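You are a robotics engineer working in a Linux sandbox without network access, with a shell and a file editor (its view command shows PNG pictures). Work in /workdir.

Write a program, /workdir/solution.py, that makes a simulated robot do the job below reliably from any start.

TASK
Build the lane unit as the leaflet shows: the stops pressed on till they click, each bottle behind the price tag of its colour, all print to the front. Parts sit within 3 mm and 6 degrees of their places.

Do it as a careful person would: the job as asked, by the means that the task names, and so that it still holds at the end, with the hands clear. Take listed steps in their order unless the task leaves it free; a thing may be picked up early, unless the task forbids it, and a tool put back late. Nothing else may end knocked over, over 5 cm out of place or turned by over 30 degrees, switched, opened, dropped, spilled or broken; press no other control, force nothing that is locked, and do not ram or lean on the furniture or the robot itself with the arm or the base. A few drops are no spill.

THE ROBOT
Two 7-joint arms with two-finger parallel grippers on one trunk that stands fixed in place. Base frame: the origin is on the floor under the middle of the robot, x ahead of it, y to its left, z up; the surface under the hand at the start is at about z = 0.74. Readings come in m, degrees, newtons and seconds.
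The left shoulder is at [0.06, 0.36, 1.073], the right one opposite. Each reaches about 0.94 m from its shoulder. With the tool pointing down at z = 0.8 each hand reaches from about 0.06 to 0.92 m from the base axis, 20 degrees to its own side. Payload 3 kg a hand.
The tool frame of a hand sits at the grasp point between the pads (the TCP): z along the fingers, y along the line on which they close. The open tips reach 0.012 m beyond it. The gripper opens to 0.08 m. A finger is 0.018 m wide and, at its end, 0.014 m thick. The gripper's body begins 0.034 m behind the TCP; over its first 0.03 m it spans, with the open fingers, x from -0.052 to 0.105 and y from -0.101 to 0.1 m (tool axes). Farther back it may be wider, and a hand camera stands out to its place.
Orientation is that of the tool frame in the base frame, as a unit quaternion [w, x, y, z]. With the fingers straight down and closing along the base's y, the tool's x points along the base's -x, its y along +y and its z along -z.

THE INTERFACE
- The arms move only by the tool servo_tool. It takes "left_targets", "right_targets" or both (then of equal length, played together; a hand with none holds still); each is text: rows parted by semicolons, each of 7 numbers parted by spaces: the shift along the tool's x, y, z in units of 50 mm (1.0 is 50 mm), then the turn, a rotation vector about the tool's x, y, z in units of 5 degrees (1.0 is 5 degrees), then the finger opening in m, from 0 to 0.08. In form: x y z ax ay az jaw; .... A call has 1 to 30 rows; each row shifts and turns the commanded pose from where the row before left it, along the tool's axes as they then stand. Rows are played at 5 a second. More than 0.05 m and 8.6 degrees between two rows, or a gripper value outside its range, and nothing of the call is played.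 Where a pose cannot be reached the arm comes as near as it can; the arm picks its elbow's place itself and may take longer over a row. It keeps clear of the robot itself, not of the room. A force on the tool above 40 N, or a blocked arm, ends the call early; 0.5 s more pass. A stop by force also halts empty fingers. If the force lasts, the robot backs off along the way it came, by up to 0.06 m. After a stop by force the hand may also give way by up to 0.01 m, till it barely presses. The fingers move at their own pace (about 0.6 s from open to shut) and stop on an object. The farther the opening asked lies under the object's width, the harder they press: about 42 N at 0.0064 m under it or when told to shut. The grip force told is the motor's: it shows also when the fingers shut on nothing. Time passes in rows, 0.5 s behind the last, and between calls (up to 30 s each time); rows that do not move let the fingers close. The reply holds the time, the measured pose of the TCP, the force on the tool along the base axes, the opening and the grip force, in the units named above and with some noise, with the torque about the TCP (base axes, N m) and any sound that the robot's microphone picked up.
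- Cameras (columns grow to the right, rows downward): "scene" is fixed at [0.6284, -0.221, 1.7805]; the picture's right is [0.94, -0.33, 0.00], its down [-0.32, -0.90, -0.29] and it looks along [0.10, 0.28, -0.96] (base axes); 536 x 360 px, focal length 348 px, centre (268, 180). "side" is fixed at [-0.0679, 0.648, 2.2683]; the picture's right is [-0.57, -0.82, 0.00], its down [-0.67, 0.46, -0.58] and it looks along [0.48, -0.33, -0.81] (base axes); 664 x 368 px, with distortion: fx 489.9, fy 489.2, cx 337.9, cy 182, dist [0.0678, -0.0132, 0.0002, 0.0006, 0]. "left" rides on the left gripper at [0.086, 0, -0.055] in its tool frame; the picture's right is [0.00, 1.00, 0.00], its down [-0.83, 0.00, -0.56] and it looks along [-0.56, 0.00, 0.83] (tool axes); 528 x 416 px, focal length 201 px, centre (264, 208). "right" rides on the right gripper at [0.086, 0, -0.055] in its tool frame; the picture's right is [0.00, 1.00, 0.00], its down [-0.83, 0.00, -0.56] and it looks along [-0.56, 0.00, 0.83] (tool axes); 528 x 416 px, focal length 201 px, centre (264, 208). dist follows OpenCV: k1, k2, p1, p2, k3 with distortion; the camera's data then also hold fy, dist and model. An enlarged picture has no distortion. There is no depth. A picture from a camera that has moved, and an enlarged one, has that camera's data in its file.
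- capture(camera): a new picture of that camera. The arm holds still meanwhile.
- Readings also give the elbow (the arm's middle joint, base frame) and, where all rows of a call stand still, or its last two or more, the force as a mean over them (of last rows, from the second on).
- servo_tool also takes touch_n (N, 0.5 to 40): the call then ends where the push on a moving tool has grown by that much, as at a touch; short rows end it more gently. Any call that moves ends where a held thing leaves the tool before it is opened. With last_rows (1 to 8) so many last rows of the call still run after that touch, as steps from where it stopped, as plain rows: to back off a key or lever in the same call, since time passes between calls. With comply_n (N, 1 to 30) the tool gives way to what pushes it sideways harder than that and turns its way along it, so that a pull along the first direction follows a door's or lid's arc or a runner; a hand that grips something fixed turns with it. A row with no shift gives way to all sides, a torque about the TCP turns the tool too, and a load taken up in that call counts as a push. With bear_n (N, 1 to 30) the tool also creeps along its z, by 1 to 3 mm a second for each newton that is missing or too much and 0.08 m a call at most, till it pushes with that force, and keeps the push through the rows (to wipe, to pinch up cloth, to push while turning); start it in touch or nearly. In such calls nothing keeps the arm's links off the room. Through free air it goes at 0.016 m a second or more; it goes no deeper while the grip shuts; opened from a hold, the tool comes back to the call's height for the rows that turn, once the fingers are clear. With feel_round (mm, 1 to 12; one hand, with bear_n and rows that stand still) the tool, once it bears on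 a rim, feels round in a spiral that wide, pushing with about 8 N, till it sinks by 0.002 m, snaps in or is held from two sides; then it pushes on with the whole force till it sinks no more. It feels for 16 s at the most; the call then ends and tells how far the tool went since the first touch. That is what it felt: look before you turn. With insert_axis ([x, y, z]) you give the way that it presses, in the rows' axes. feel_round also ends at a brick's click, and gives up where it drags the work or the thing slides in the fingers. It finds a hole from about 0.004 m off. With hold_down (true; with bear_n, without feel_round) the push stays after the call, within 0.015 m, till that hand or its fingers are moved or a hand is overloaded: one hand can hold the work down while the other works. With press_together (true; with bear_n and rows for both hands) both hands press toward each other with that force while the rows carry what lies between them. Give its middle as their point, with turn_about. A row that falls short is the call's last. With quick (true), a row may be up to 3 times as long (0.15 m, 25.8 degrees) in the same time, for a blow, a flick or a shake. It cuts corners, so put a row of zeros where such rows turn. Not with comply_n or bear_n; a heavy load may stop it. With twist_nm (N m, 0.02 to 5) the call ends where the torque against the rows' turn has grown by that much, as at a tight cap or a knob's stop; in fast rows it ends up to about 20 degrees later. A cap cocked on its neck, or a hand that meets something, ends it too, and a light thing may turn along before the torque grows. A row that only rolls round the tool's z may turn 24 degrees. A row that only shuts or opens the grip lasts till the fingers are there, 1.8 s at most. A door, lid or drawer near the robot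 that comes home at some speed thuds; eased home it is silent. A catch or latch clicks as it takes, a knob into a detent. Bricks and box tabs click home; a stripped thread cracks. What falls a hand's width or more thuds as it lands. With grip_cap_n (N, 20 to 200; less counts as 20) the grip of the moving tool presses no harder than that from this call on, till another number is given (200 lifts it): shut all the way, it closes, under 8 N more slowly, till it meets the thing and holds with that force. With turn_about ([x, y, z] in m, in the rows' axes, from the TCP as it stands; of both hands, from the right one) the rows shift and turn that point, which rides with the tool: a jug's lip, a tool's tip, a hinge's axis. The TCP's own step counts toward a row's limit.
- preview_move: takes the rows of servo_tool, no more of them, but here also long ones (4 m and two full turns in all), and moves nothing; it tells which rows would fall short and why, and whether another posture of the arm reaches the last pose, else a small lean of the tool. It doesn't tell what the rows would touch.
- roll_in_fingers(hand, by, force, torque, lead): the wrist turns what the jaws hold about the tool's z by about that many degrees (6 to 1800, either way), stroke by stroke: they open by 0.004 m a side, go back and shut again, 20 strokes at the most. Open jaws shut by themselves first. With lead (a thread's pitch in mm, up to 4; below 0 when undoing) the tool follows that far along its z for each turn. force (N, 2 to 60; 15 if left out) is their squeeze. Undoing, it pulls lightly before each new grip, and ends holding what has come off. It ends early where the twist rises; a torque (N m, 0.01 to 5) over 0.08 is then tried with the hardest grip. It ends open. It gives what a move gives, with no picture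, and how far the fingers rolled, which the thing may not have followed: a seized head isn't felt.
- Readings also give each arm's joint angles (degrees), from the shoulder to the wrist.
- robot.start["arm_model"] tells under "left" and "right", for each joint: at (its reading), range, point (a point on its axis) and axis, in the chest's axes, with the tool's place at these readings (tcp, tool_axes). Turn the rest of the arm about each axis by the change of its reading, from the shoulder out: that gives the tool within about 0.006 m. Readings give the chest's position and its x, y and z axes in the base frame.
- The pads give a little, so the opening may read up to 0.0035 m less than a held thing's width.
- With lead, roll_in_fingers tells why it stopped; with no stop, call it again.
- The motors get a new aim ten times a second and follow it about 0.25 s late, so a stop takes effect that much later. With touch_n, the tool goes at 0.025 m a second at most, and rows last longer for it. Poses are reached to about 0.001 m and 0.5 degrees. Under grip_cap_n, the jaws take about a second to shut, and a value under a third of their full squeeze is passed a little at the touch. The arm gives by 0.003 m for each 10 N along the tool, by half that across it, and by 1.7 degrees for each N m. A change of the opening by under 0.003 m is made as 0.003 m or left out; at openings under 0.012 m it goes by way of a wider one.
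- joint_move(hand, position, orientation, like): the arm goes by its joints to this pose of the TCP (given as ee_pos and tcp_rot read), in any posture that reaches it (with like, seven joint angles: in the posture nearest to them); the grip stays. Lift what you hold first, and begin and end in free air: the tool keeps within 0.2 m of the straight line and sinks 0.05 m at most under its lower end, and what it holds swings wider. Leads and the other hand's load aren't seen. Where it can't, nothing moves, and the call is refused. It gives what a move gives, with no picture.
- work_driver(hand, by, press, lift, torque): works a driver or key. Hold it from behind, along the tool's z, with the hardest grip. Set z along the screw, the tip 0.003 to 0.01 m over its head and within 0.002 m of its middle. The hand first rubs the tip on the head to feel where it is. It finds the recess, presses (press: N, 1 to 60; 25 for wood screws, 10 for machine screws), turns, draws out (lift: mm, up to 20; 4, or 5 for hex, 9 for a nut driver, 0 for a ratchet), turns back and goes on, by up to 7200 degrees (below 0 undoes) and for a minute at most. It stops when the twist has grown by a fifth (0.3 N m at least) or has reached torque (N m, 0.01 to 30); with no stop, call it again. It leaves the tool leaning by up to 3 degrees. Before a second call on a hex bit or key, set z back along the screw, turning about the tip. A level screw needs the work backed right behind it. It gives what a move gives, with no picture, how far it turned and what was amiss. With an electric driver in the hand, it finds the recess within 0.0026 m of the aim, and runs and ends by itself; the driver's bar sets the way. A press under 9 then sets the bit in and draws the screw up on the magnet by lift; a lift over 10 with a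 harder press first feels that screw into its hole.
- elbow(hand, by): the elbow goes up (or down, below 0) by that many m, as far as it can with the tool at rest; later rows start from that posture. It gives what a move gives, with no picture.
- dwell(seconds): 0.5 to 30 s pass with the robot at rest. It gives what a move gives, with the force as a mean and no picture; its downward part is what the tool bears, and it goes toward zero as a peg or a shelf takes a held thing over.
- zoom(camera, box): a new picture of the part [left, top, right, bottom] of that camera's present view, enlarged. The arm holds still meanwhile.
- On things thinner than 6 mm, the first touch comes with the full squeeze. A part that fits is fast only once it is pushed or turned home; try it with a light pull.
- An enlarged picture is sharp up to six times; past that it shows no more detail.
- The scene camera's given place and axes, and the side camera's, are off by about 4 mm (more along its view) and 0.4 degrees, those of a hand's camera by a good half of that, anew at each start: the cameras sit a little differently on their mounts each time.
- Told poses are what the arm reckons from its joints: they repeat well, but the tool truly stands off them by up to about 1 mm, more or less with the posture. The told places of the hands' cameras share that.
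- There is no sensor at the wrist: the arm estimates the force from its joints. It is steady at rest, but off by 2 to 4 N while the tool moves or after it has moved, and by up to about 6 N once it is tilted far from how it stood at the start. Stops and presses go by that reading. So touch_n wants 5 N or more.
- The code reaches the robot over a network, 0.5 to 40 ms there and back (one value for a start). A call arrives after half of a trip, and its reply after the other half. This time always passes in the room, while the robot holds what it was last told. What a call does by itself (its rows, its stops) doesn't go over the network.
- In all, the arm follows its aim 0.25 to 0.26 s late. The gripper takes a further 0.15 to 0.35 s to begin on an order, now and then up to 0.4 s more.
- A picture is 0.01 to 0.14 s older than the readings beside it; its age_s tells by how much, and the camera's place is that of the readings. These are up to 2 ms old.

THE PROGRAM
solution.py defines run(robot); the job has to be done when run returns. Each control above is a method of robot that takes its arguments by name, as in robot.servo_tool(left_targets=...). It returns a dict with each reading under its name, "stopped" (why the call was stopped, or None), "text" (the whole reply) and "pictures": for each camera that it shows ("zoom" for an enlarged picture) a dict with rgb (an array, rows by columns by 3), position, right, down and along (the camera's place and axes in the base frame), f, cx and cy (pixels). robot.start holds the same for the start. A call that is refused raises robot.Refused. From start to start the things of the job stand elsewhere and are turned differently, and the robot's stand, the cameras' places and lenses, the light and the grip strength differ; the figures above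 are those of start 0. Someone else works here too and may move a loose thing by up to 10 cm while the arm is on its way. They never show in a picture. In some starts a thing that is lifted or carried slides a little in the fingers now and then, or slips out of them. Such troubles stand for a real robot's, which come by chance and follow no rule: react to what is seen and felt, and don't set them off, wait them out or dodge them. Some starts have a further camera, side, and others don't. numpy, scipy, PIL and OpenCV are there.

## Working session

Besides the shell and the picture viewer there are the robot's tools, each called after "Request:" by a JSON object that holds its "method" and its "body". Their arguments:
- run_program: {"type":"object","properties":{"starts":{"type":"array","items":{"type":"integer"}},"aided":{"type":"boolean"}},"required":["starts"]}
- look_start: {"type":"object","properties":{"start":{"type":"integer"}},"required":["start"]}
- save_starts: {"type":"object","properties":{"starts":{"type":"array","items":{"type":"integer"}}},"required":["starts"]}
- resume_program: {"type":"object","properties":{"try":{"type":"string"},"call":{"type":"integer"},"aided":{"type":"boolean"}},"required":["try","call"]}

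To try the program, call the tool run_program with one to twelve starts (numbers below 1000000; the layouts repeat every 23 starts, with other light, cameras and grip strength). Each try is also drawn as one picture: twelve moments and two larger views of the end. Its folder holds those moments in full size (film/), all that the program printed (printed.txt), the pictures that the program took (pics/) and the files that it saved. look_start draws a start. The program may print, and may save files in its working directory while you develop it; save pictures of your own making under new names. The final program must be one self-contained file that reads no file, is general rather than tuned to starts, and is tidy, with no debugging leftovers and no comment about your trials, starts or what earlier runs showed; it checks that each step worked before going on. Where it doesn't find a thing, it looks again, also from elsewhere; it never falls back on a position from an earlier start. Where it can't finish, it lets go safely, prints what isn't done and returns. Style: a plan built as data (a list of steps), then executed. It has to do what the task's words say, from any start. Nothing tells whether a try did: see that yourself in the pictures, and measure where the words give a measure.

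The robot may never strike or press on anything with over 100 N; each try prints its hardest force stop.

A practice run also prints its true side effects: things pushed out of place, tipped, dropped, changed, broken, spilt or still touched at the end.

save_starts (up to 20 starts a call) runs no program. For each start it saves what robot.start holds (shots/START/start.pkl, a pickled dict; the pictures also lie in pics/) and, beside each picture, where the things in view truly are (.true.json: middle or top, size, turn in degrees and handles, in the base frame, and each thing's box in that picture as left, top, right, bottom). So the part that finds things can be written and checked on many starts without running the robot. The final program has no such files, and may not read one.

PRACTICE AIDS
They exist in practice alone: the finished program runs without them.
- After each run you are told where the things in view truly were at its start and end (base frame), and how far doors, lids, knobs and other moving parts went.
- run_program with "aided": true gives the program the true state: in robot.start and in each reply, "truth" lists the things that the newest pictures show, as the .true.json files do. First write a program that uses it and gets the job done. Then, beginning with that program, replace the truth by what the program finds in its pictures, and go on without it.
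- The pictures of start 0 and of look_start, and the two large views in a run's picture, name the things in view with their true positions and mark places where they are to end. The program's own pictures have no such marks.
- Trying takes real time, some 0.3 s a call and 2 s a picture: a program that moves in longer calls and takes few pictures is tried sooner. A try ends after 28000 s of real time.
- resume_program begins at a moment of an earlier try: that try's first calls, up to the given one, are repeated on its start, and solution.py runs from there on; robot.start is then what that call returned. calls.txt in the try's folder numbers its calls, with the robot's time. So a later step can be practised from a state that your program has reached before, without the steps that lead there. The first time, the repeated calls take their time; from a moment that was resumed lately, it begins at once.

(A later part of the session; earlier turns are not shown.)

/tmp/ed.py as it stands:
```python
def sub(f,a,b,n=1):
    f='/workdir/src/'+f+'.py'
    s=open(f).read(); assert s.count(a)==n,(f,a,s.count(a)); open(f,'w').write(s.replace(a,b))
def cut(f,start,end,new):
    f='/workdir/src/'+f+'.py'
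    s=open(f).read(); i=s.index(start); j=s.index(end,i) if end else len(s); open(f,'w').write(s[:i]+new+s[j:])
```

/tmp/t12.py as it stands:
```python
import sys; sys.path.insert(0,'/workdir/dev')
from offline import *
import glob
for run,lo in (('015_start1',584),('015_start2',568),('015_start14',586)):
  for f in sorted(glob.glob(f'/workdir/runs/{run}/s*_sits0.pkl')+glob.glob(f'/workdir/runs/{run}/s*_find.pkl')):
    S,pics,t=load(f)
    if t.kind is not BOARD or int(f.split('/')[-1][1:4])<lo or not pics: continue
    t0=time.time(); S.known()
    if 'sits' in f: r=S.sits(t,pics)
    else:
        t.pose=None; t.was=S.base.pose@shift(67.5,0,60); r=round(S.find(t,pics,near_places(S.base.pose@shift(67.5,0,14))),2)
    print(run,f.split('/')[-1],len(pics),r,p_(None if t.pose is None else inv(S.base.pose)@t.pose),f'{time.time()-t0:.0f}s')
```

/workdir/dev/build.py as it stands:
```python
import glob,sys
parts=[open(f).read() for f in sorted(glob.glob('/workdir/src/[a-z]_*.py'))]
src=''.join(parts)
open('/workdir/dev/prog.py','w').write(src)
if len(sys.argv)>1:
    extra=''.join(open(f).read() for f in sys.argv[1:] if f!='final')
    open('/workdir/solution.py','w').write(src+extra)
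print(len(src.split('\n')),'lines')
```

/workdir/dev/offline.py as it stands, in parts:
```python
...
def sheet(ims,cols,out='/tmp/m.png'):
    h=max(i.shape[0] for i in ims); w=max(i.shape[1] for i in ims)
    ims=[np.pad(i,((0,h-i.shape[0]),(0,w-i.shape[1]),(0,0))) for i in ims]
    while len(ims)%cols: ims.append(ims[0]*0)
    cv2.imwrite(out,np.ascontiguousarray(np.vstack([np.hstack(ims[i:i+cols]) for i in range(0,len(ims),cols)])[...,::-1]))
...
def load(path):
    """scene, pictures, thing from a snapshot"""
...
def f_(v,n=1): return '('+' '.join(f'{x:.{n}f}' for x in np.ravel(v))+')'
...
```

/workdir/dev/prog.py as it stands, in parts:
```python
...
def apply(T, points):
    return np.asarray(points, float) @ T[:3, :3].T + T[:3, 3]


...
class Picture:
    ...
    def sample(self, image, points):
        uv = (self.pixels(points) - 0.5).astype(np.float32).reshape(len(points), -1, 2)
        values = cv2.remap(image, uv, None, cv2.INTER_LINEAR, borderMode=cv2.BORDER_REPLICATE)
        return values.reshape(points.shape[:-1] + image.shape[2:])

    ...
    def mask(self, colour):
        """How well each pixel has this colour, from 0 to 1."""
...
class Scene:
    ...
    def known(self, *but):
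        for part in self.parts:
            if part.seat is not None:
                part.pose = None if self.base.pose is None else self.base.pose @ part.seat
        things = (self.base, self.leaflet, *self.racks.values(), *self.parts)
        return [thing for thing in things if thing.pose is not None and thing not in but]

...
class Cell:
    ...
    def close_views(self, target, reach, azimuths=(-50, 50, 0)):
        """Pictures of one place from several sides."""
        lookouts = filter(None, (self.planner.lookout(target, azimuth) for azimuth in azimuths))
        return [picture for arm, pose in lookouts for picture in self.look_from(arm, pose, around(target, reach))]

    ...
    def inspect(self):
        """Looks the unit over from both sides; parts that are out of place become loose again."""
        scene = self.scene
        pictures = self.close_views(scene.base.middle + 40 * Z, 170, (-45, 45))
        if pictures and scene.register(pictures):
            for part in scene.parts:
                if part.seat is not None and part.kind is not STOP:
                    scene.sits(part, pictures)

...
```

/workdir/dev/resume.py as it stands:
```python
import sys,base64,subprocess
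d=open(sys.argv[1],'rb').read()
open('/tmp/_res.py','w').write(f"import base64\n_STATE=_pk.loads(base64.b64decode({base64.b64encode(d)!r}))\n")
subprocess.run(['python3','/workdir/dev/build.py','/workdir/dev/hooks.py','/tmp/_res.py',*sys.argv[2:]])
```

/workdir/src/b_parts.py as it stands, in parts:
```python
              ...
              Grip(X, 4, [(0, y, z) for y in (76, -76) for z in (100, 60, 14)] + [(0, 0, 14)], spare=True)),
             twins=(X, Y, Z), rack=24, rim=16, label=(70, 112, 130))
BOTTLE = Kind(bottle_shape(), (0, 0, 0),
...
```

View /tmp/m.png

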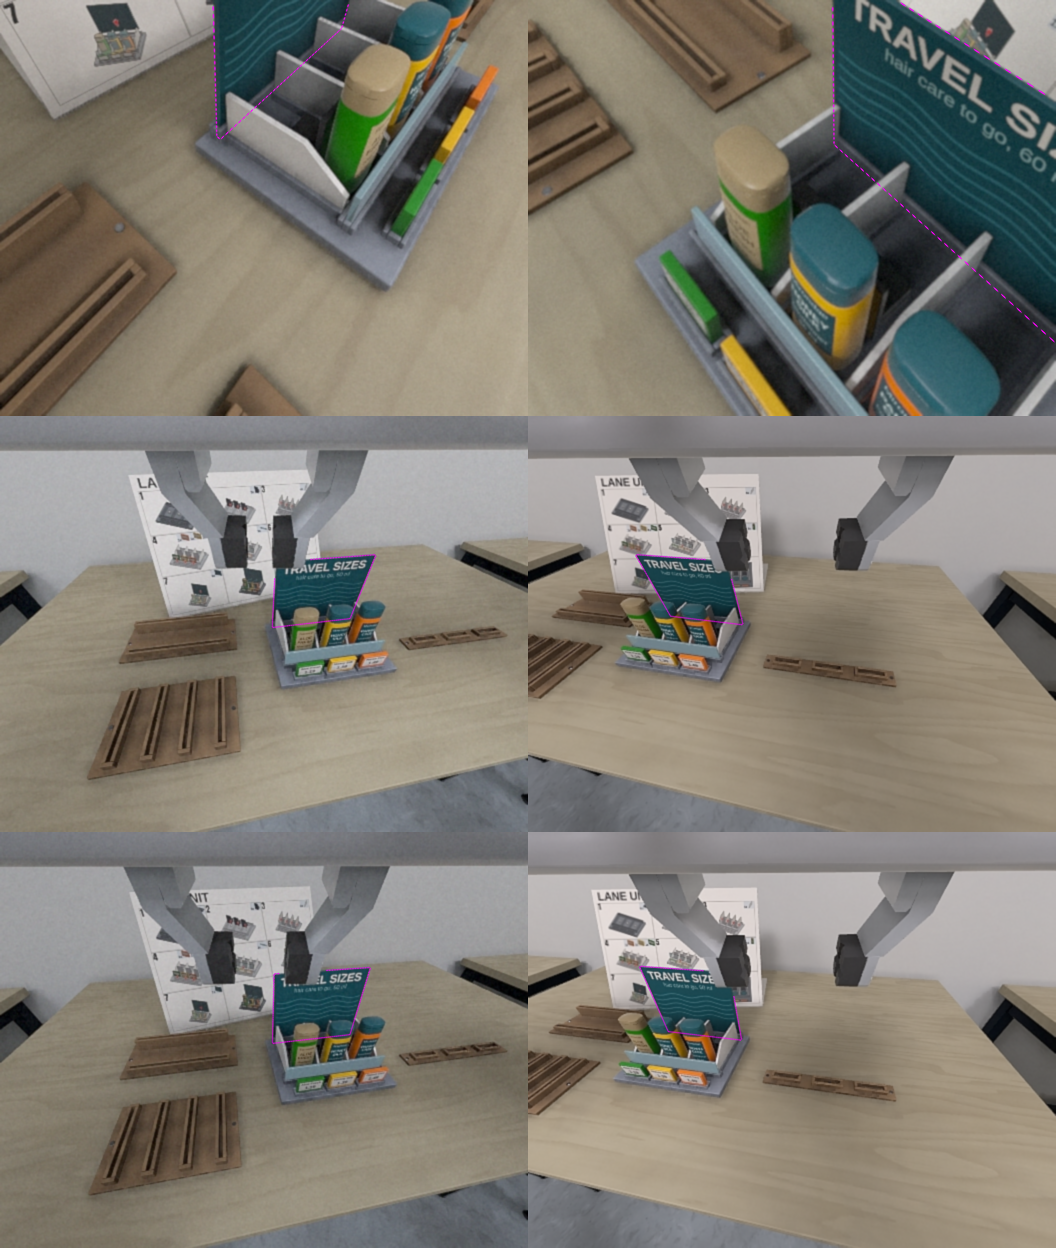

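```bash
cd /workdir && cat > /tmp/t13.py <<'E'
import sys; sys.path.insert(0,'/workdir/dev')
from offline import *
import glob
ims=[]
for f in ('015_start1/s796_sits0','015_start14/s692_sits0','015_start2/s807_sits0'):
    S,pics,t=load(f'/workdir/runs/{f}.pkl'); S.known()
    for p in pics:
        yy,zz=np.meshgrid(np.arange(95,-95,-.5),np.arange(155,-5,-.5))
        P=apply(t.pose,np.stack([-2+0*yy,yy,zz],-1))
        im=p.sample(p.rgb,P).astype(np.uint8); m=p.sample(p.mask('teal'),P)
        ims.append(im); print(f_(m[:,50:-50].mean(1)[10:130].reshape(-1,8).mean(1),2))
sheet(ims,3)
E
python3 /tmp/t13.py; grep -h "find board" runs/01[45]*/log.txt | head -20; python3 - <<'E'
import json,glob
for i in range(23):
    th={}
    for f in glob.glob(f'/workdir/shots/{i}/pics/*.true.json'):
        for t in json.load(open(f))['things']: th[(t['name'],tuple(t['centre']))]=t
    print(i,[(t['name'][:12],t['yaw']) for t in th.values() if 'board' in t['name'] or 'tag' in t['name']])
E
```

```text
(0.16 0.17 0.18 0.18 0.19 0.20 0.20 0.21 0.22 0.22 0.23 0.24 0.25 0.25 0.26)
(0.99 0.76 0.12 0.12 0.12 0.09 0.87 0.93 0.82 0.98 1.00 1.00 1.00 1.00 1.00)
(0.82 0.79 0.48 0.52 0.54 0.53 0.99 0.91 0.82 0.96 1.00 1.00 1.00 1.00 1.00)
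(0.82 0.78 0.51 0.59 0.64 0.48 1.00 0.93 0.86 0.98 1.00 1.00 1.00 1.00 1.00)
(0.82 0.76 0.45 0.50 0.50 0.49 0.98 0.89 0.81 0.97 1.00 1.00 1.00 1.00 1.00)
(0.76 0.69 0.38 0.46 0.47 0.34 0.94 0.87 0.71 0.94 1.00 1.00 1.00 1.00 1.00)
[14] find board/teal sup 0.64 e 0.73 len 10.9 (866.5 328.8 746.0)(0.0 -0.0 -0.2)   2s 
[14] find board/teal sup 0.68 e 0.77 len 9.5 (866.2 379.5 746.0)(-0.0 -0.0 -0.6)   2s 
[14] find board/teal sup 0.63 e 0.80 len 10.7 (868.6 379.5 746.0)(-0.0 -0.0 -0.3)   9s 
[14] find board/teal sup 0.60 e 0.77 len 11.8 (866.7 281.0 746.0)(0.0 -0.0 0.2)   7s 
[584] find board/teal LOST None UNFACED  3s 
[596] find board/teal LOST None UNFACED  2s 
[614] find board/teal sup 0.30 e 0.30 len 4.8 (824.3 48.2 740.0)(0.0 -0.0 51.2)   3s TRUTH d(-2.7 52.2 -14.0) yaw -90.0 tilt 3
[619] find board/teal sup 0.37 e 0.45 len 3.6 (812.3 50.9 740.0)(0.0 0.0 50.0)   1s TRUTH d(-14.7 54.9 -14.0) yaw -90.0 tilt 3
[622] find board/teal sup 0.37 e 0.45 len 3.5 (801.9 85.1 740.0)(0.0 -0.0 69.2)   1s TRUTH d(-25.1 89.1 -14.0) yaw -90.0 tilt 3
[625] find board/teal LOST None UNFACED  1s 
[642] find board/teal sup 0.54 e 0.60 len 6.0 (829.2 -3.3 770.1)(-0.0 25.8 0.3)  ODD 4s TRUTH d(34.8 0.8 8.7) yaw -90.0 tilt 3
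[657] find board/teal sup 0.40 e 0.49 len 9.7 (834.4 -64.1 854.4)(-89.8 -5.3 -0.0) UNFACED ODD 5s TRUTH d(3.0 14.8 25.5) yaw -90.0 tilt 3
[668] find board/teal LOST None UNFACED  4s 
[674] find board/teal sup 0.38 e 0.45 len 6.5 (851.5 18.6 740.0)(-0.0 -0.0 -0.2)   3s TRUTH d(24.5 22.6 -14.0) yaw -90.0 tilt 3
[679] find board/teal sup 0.47 e 0.46 len 2.6 (802.7 -191.2 740.0)(-0.0 0.0 0.2)   1s TRUTH d(-24.3 -187.2 -14.0) yaw -90.0 tilt 3
[684] find board/teal LOST None UNFACED  1s 
[693] find board/teal sup 0.49 e 0.54 len 3.9 (827.0 -93.1 883.3)(-88.6 -24.6 20.9) UNFACED ODD 4s TRUTH d(-36.3 -23.5 52.7) yaw -90.0 tilt 3
[702] find board/teal LOST None UNFACED  5s 
[711] find board/teal LOST None UNFACED  4s 
[717] find board/teal sup 0.36 e 0.43 len 6.0 (848.1 7.3 740.0)(0.0 -0.0 6.5) UNFACED  3s TRUTH d(21.1 11.3 -14.0) yaw -90.0 tilt 3
0 [('back board', -90.0), ('price tag', -90.0), ('price tag', -90.0), ('price tag', -90.0)]
1 [('back board', -90.0), ('price tag', -90.0), ('price tag', -90.0), ('price tag', -90.0)]
2 [('back board', -90.0), ('price tag', -90.0), ('price tag', -90.0), ('price tag', -90.0)]
3 [('back board', -90.0), ('price tag', -90.0), ('price tag', -90.0), ('price tag', -90.0)]
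4 [('back board', -90.0), ('price tag', -90.0), ('price tag', -90.0), ('price tag', -90.0)]
5 [('back board', -90.0), ('price tag', -90.0), ('price tag', -90.0), ('price tag', -90.0)]
6 [('back board', -90.0), ('price tag', -90.0), ('price tag', -90.0), ('price tag', -90.0)]
7 [('back board', -90.0), ('price tag', -90.0), ('price tag', -90.0), ('price tag', -90.0)]
8 [('back board', -90.0), ('price tag', -90.0), ('price tag', -90.0), ('price tag', -90.0)]
9 [('back board', -90.0), ('price tag', -90.0), ('price tag', -90.0), ('price tag', -90.0)]
10 [('back board', -90.0), ('price tag', -90.0), ('price tag', -90.0), ('price tag', -90.0)]
11 [('back board', -90.0), ('price tag', -90.0), ('price tag', -90.0), ('price tag', -90.0)]
12 [('back board', -90.0), ('price tag', -90.0), ('price tag', -90.0), ('price tag', -90.0)]
13 [('back board', -90.0), ('price tag', -90.0), ('price tag', -90.0), ('price tag', -90.0)]
14 [('back board', -90.0), ('price tag', -90.0), ('price tag', -90.0), ('price tag', -90.0)]
15 [('back board', -90.0), ('price tag', -90.0), ('price tag', -90.0), ('price tag', -90.0)]
16 [('back board', -90.0), ('price tag', -90.0), ('price tag', -90.0), ('price tag', -90.0)]
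17 [('back board', -90.0), ('price tag', -90.0), ('price tag', -90.0), ('price tag', -90.0)]
18 [('back board', -90.0), ('price tag', -90.0), ('price tag', -90.0), ('price tag', -90.0)]
19 [('back board', -90.0), ('price tag', -90.0), ('price tag', -90.0), ('price tag', -90.0)]
20 [('back board', -90.0), ('price tag', -90.0), ('price tag', -90.0), ('price tag', -90.0)]
21 [('back board', -90.0), ('price tag', -90.0), ('price tag', -90.0), ('price tag', -90.0)]
22 [('back board', -90.0), ('price tag', -90.0), ('price tag', -90.0), ('price tag', -90.0)]
```

View /tmp/m.png

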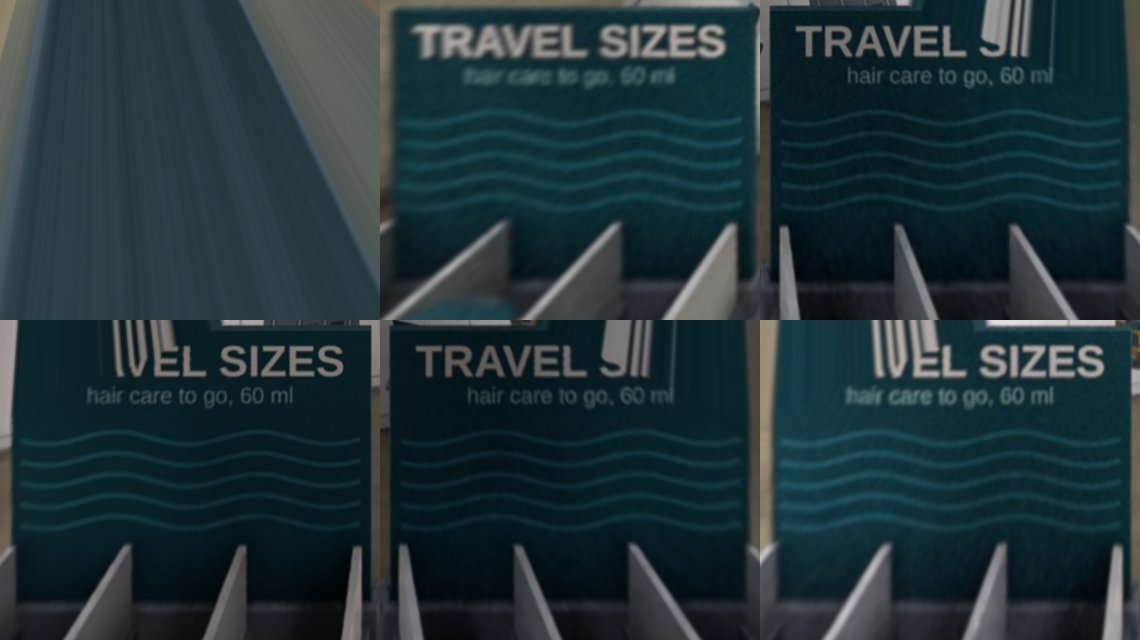

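```bash
cd /workdir && cat > /tmp/e1.py <<'E'
import sys; sys.path.insert(0,'/tmp')
from ed import *
sub('b_parts',"label=(70, 112, 130)","label=(76, 126, 142)")
sub('g_cell',"self.close_views(scene.base.middle + 40 * Z, 170, (-45, 45))","self.close_views(scene.base.middle + 65 * Z, 190, (-45, 45))")
E
python3 /tmp/e1.py && python3 dev/build.py && python3 /tmp/t12.py | grep -E "17[0-9]\.[0-9] "; grep -H "===== back" runs/015*/log.txt | head -30; ls runs/015_start1/state5* 
```

```text
1827 lines
015_start1 s614_find.pkl 2 0.64 (58.2 -0.6 170.0)(-179.6 1.0 -5.6) 3s
runs/015_start0/log.txt:[516] ===== back board 874s
runs/015_start1/log.txt:[492] ===== back board 885s
runs/015_start1/log.txt:[544] ===== back board 999s
runs/015_start1/log.txt:[546] ===== back board 1002s
runs/015_start1/log.txt:[584] ===== back board 1069s
runs/015_start1/log.txt:[657] ===== back board 1146s
runs/015_start1/log.txt:[702] ===== back board 1205s
runs/015_start14/log.txt:[556] ===== back board 984s
runs/015_start14/log.txt:[586] ===== back board 1027s
runs/015_start14/log.txt:[612] ===== back board 1057s
runs/015_start14/log.txt:[627] ===== back board 1075s
runs/015_start14/log.txt:[642] ===== back board 1095s
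runs/015_start2/log.txt:[534] ===== back board 892s
runs/015_start2/log.txt:[568] ===== back board 938s
runs/015_start2/log.txt:[617] ===== back board 1009s
runs/015_start2/log.txt:[703] ===== back board 1115s
runs/015_start2/log.txt:[716] ===== back board 1126s
runs/015_start5/log.txt:[579] ===== back board 912s
runs/015_start1/state544.pkl
runs/015_start1/state546.pkl
runs/015_start1/state584.pkl
```

```bash
cd /workdir && python3 dev/resume.py runs/015_start1/state492.pkl
```

```text
1827 lines
```

Request:
{"method": "resume_program", "body": {"try": "015_start1", "call": 492, "aided": true}}

```text
start 1: the program ran to its end; ended at 739 s after 50 calls; force stops 0; side effects: none; picture: runs/017_start1/film.png
truly, at the start (base frame, m): lane divider middle [0.665, 0.338, 0.77], turned -90.0 degrees; lane divider middle [0.665, 0.293, 0.77], turned -90.0 degrees; lane divider middle [0.665, 0.247, 0.77], turned -90.0 degrees; lane divider middle [0.665, 0.202, 0.77], turned -90.0 degrees; front fence middle [0.802, 0.28, 0.764], turned -90.0 degrees; back board middle [0.868, 0.28, 0.821], turned -90.0 degrees; price tag middle [0.745, -0.36, 0.763], turned -90.0 degrees; small shampoo bottle middle [0.801, -0.177, 0.791], turned -70.0 degrees; price tag middle [0.745, -0.21, 0.763], turned -90.0 degrees; small conditioner bottle middle [0.836, -0.321, 0.791], turned -87.0 degrees; price tag middle [0.745, -0.285, 0.763], turned -90.0 degrees; small conditioner bottle middle [0.855, -0.252, 0.791], turned -101.0 degrees; lane stop middle [0.638, -0.158, 0.755], turned -119.0 degrees; lane stop middle [0.628, -0.285, 0.77], turned -66.0 degrees; lane stop middle [0.592, -0.345, 0.77], turned -46.0 degrees; lane unit base middle [0.765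, 0.0, 0.755], turned -90.0 degrees
truly, at the end (base frame, m): lane divider middle [0.777, 0.08, 0.778], turned -90.0 degrees; lane divider middle [0.777, 0.024, 0.778], turned -90.0 degrees; lane divider middle [0.777, -0.032, 0.778], turned -90.0 degrees; lane divider middle [0.778, -0.088, 0.778], turned -90.0 degrees; front fence middle [0.723, -0.005, 0.772], turned -90.0 degrees; back board middle [0.831, -0.004, 0.829], turned -90.0 degrees; price tag middle [0.697, 0.052, 0.771], turned -89.0 degrees; small shampoo bottle middle [0.743, 0.052, 0.805], turned -90.0 degrees; price tag middle [0.697, -0.004, 0.771], turned -90.0 degrees; small conditioner bottle middle [0.742, -0.003, 0.805], turned -91.0 degrees; price tag middle [0.697, -0.06, 0.771], turned -90.0 degrees; small conditioner bottle middle [0.742, -0.06, 0.805], turned -91.0 degrees; lane stop middle [0.772, 0.052, 0.784], turned -90.0 degrees; lane stop middle [0.773, -0.06, 0.784], turned -91.0 degrees; lane stop middle [0.772, -0.004, 0.784], turned -90.0 degrees
The lane unit is built.
```

```bash
cd /workdir; W=250 dev/lg 017_start1 0 9999
```

```text
[492] ===== back board 610s
[492] ROUTE board/teal left 50 (0 76 136) w4 lean25 r710 q-97 askew-4 -> lean25 r709 q-76 final 0s
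[494]     r t=683.5 9  (695.3 -160.7 1004.2) F (0.8 1.5 1.6) op 33.8 
[496]     l t=686.8 11  (863.7 357.2 926.9) F (-1.2 -1.7 -2.8) op 23.9 
[497] check board/teal sup 0.56 e 0.82 len 3.7 moved (1.3 -0.3 -0.0)(0.0 -0.0 -0.1) TRUTH d(-0.1 0.7 -0.0) yaw -90.0 tilt 0
[498]     l t=687.7 1  (864.7 356.8 926.8) F (-0.8 -1.5 -1.7) op 23.9 
[499]     l t=690.0 9 {'touch_n': 7} (867.7 356.6 882.3) F (0.6 0.0 0.2) op 23.9 
[500]     l t=691.1 1  (865.8 356.9 881.6) F (-2.2 -1.3 -0.5) op 4.2 
[501]     l t=693.7 10 {'touch_n': 18} (866.8 356.5 927.6) F (-0.1 -0.7 -3.0) op 4.2 
[501]   felt False part on base (114.3 285.2 51.8)(0.2 -4.0 0.1) from (105.5 284.8 6.2)(-0.0 -0.0 -0.1)
[503]     l t=696.0 9  (828.7 81.7 942.1) F (1.0 -0.2 -4.2) op 4.2 
[504]     l t=697.8 6 {'touch_n': 8} (831.4 82.6 915.8) F (1.1 -0.9 -2.1) op 4.2 
[504]   felt False part on base (68.3 -3.2 48.8)(-6.1 0.2 0.3) from (65.6 -3.9 75.0)(-6.0 -0.2 -0.3)
[507] register True sup 0.60 e 0.57 len 12.3 (763.4 -3.7 740.0)(0.0 -0.1 0.3) ['(-0.33 0.12 -0.42 -0.05 0.21 -0.01)'] TRUTH d(-0.6 0.3 0.0) yaw -90.0 tilt 0
[507] in_hand board/teal sup 0.71 e 0.90 len 7.8 slid (0.6 -0.0 0.1)(-0.1 0.1 -0.2) on base (68.9 -3.4 48.5)(-6.0 0.3 0.6) 
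[508]     l t=701.1 1  (830.2 82.0 917.5) F (0.8 -0.1 -1.9) op 4.2 
[509]     l t=702.0 2 {'touch_n': 8} (829.7 82.4 908.9) F (-0.1 -0.8 -1.7) op 4.2 
[509]   felt False part on base (67.0 -3.5 41.0)(-6.0 -0.2 -0.3) from (68.0 -3.9 49.6)(-6.0 -0.3 -0.2)
[510]     l t=702.7 1  (830.0 82.7 910.1) F (0.0 -1.2 -1.5) op 4.2 
[511]     l t=703.4 1  (830.2 83.0 910.4) F (-1.3 -0.8 -2.8) op 4.2 
[512]     l t=704.1 1  (830.1 82.8 910.3) F (-1.1 -0.6 -2.3) op 4.2 
[513]     l t=704.9 1  (830.7 81.7 909.8) F (-0.8 -0.8 -2.1) op 4.2 
[514]     l t=705.6 1  (830.0 82.8 910.8) F (0.2 -1.6 -2.3) op 4.2 
[515]     l t=706.3 1  (829.9 82.5 910.6) F (-0.1 -1.9 -2.9) op 4.2 
[516]     l t=707.0 1  (830.2 82.4 909.8) F (0.3 -1.9 -1.2) op 4.2 
[517]     l t=707.7 1  (830.2 82.5 910.0) F (0.3 -1.7 -1.2) op 4.2 
[518]     l t=709.5 5 {'touch_n': 6} (830.7 82.0 891.0) F (1.0 -1.2 -0.5) op 4.2 stopped in row 5 (left hand): TOUCH
[518]   felt True part on base (68.6 -4.1 23.3)(-6.1 -0.1 0.2) from (67.1 -3.2 42.0)(-5.9 0.1 -0.1)
[519]     l t=710.6 3 {'touch_n': 7} (829.8 79.0 900.6) F (1.1 -0.1 -2.6) op 4.2 
[519]   felt False part on base (67.0 0.8 27.7)(-2.6 0.1 -0.0) from (68.6 -4.1 23.3)(-6.1 -0.1 0.2)
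[520]     l t=711.5 2 {'touch_n': 7} (830.5 73.7 899.7) F (0.1 -0.9 -2.1) op 4.2 
[520]   felt False part on base (67.7 1.3 23.4)(-0.1 0.1 0.0) from (67.0 0.8 27.7)(-2.6 0.1 -0.0)
[521]     l t=713.0 3 {'touch_n': 7} (830.4 72.5 890.3) F (-0.6 -1.3 -0.5) op 4.2 stopped in row 3 (left hand): TOUCH
[521]   felt True part on base (67.6 0.1 14.0)(-0.1 0.1 0.0) from (67.7 1.3 23.4)(-0.1 0.1 0.0)
[524] register True sup 0.53 e 0.50 len 11.3 (763.5 -3.7 740.2)(0.0 -0.1 0.3) ['(-0.41 0.06 -0.07 -0.07 0.17 0.03)'] TRUTH d(-0.5 0.3 0.2) yaw -90.0 tilt 0
[524] in_hand board/teal sup 0.78 e 0.88 len 5.2 slid (-0.6 -0.0 1.1)(0.5 -0.2 0.3) on base (66.1 -1.2 13.2)(-0.3 0.4 -0.4) 
[525]     l t=716.1 1  (830.3 72.5 890.3) F (-0.8 -1.2 -1.0) op 4.2 
[526]     l t=717.0 1  (830.4 72.8 890.9) F (-2.0 -2.1 -2.1) op 4.2 
[527]     l t=718.2 1  (830.5 72.8 891.0) F (-1.7 -0.7 -1.6) op 6.1 
[529]     l t=721.6 1  (830.5 72.8 890.9) F (-1.6 -0.8 -1.6) op 23.9 
[530]     l t=723.3 6  (829.9 73.4 961.3) F (0.4 -1.8 -1.7) op 23.9 
[532] register True sup 0.55 e 0.51 len 11.9 (763.7 -3.7 740.0)(0.0 -0.1 0.3) ['(-0.24 -0.17 -0.62 -0.08 0.16 -0.01)'] TRUTH d(-0.3 0.3 0.0) yaw -90.0 tilt 0
[532] sits board/teal True sup 0.75 e 0.90 len 9.0 ->  (67.2 -0.3 13.8)(-0.1 0.2 0.0) TRUTH d(-0.0 0.5 -0.1) yaw -90.0 tilt 0
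[534]     l t=726.8 9  (716.3 43.5 1009.9) F (0.6 -0.9 -1.2) op 23.9 
[537]     l t=730.1 14  (499.5 419.4 1050.2) F (1.3 -2.5 -1.7) op 23.9 
[539]     r t=731.7 5  (716.6 -51.5 1009.9) F (0.6 -0.6 -1.0) op 33.8 
[540] register True sup 0.73 e 0.67 len 13.0 (763.9 -3.7 739.5)(-0.0 -0.1 0.3) ['(0.40 -0.39 -0.07 -0.21 0.08 -0.06)'] TRUTH d(-0.2 0.3 -0.5) yaw -90.0 tilt 0
[540] sits board/teal True sup 0.75 e 0.89 len 7.2 ->  (67.4 0.2 13.7)(0.2 0.1 0.2) TRUTH d(0.4 0.6 -0.6) yaw -90.0 tilt 0
[540] sits fence/pale blue True sup 0.80 e 0.89 len 5.3 ->  (-41.2 -0.6 13.5)(-0.2 0.4 -0.0) TRUTH d(-0.2 0.6 -1.0) yaw -90.0 tilt 0
[540] sits bottle/orange True sup 0.27 e 0.31 len 10.9 ->  (-24.2 -56.6 13.0)(0.1 1.6 -2.0) TRUTH d(-0.7 -0.5 -1.4) yaw -91.0 tilt 0
[540] sits bottle/yellow True sup 0.30 e 0.34 len 11.9 ->  (-23.0 1.0 15.2)(-0.1 0.6 -1.5) TRUTH d(-0.7 0.2 0.7) yaw -91.0 tilt 0
[540] sits bottle/green True sup 0.44 e 0.46 len 11.0 ->  (-22.7 57.8 13.8)(0.7 1.5 0.2) TRUTH d(-0.8 1.4 -0.7) yaw -90.0 tilt 0
[540] sits tag/orange True sup 0.64 e 0.75 len 7.8 ->  (-67.4 -56.2 14.1)(-0.0 0.1 -0.2) TRUTH d(-0.3 -0.1 -0.4) yaw -90.0 tilt 0
[540] sits tag/yellow True sup 0.57 e 0.80 len 7.8 ->  (-67.5 0.5 14.7)(0.3 0.6 -0.2) TRUTH d(-0.5 0.4 0.2) yaw -90.0 tilt 0
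[540] sits tag/green True sup 0.58 e 0.63 len 7.7 ->  (-66.5 56.9 13.4)(0.7 -0.7 0.4) TRUTH d(-0.1 0.7 -1.1) yaw -89.0 tilt 0
[540] sits divider/white True sup 0.79 e 0.86 len 4.7 ->  (13.7 -84.7 14.4)(-0.7 0.1 -0.0) TRUTH d(-0.1 -0.0 -0.0) yaw -90.0 tilt 0
[540] sits divider/white True sup 0.70 e 0.76 len 4.7 ->  (13.6 84.6 15.0)(0.5 0.2 0.0) TRUTH d(0.1 0.8 0.5) yaw -90.0 tilt 0
[540] sits divider/white True sup 0.76 e 0.88 len 3.8 ->  (13.2 -28.0 14.9)(-0.3 0.2 -0.1) TRUTH d(0.2 0.5 0.4) yaw -90.0 tilt 0
[540] sits divider/white True sup 0.70 e 0.78 len 3.9 ->  (13.7 28.1 15.2)(0.0 0.3 -0.3) TRUTH d(0.5 0.5 0.7) yaw -90.0 tilt 0
[542]     r t=739.2 13  (500.6 -419.8 1048.9) F (0.3 0.4 -0.9) op 33.8 
[542] END 679s
```

```bash
cd /workdir && python3 dev/build.py dev/hooks.py
```

```text
1827 lines
```

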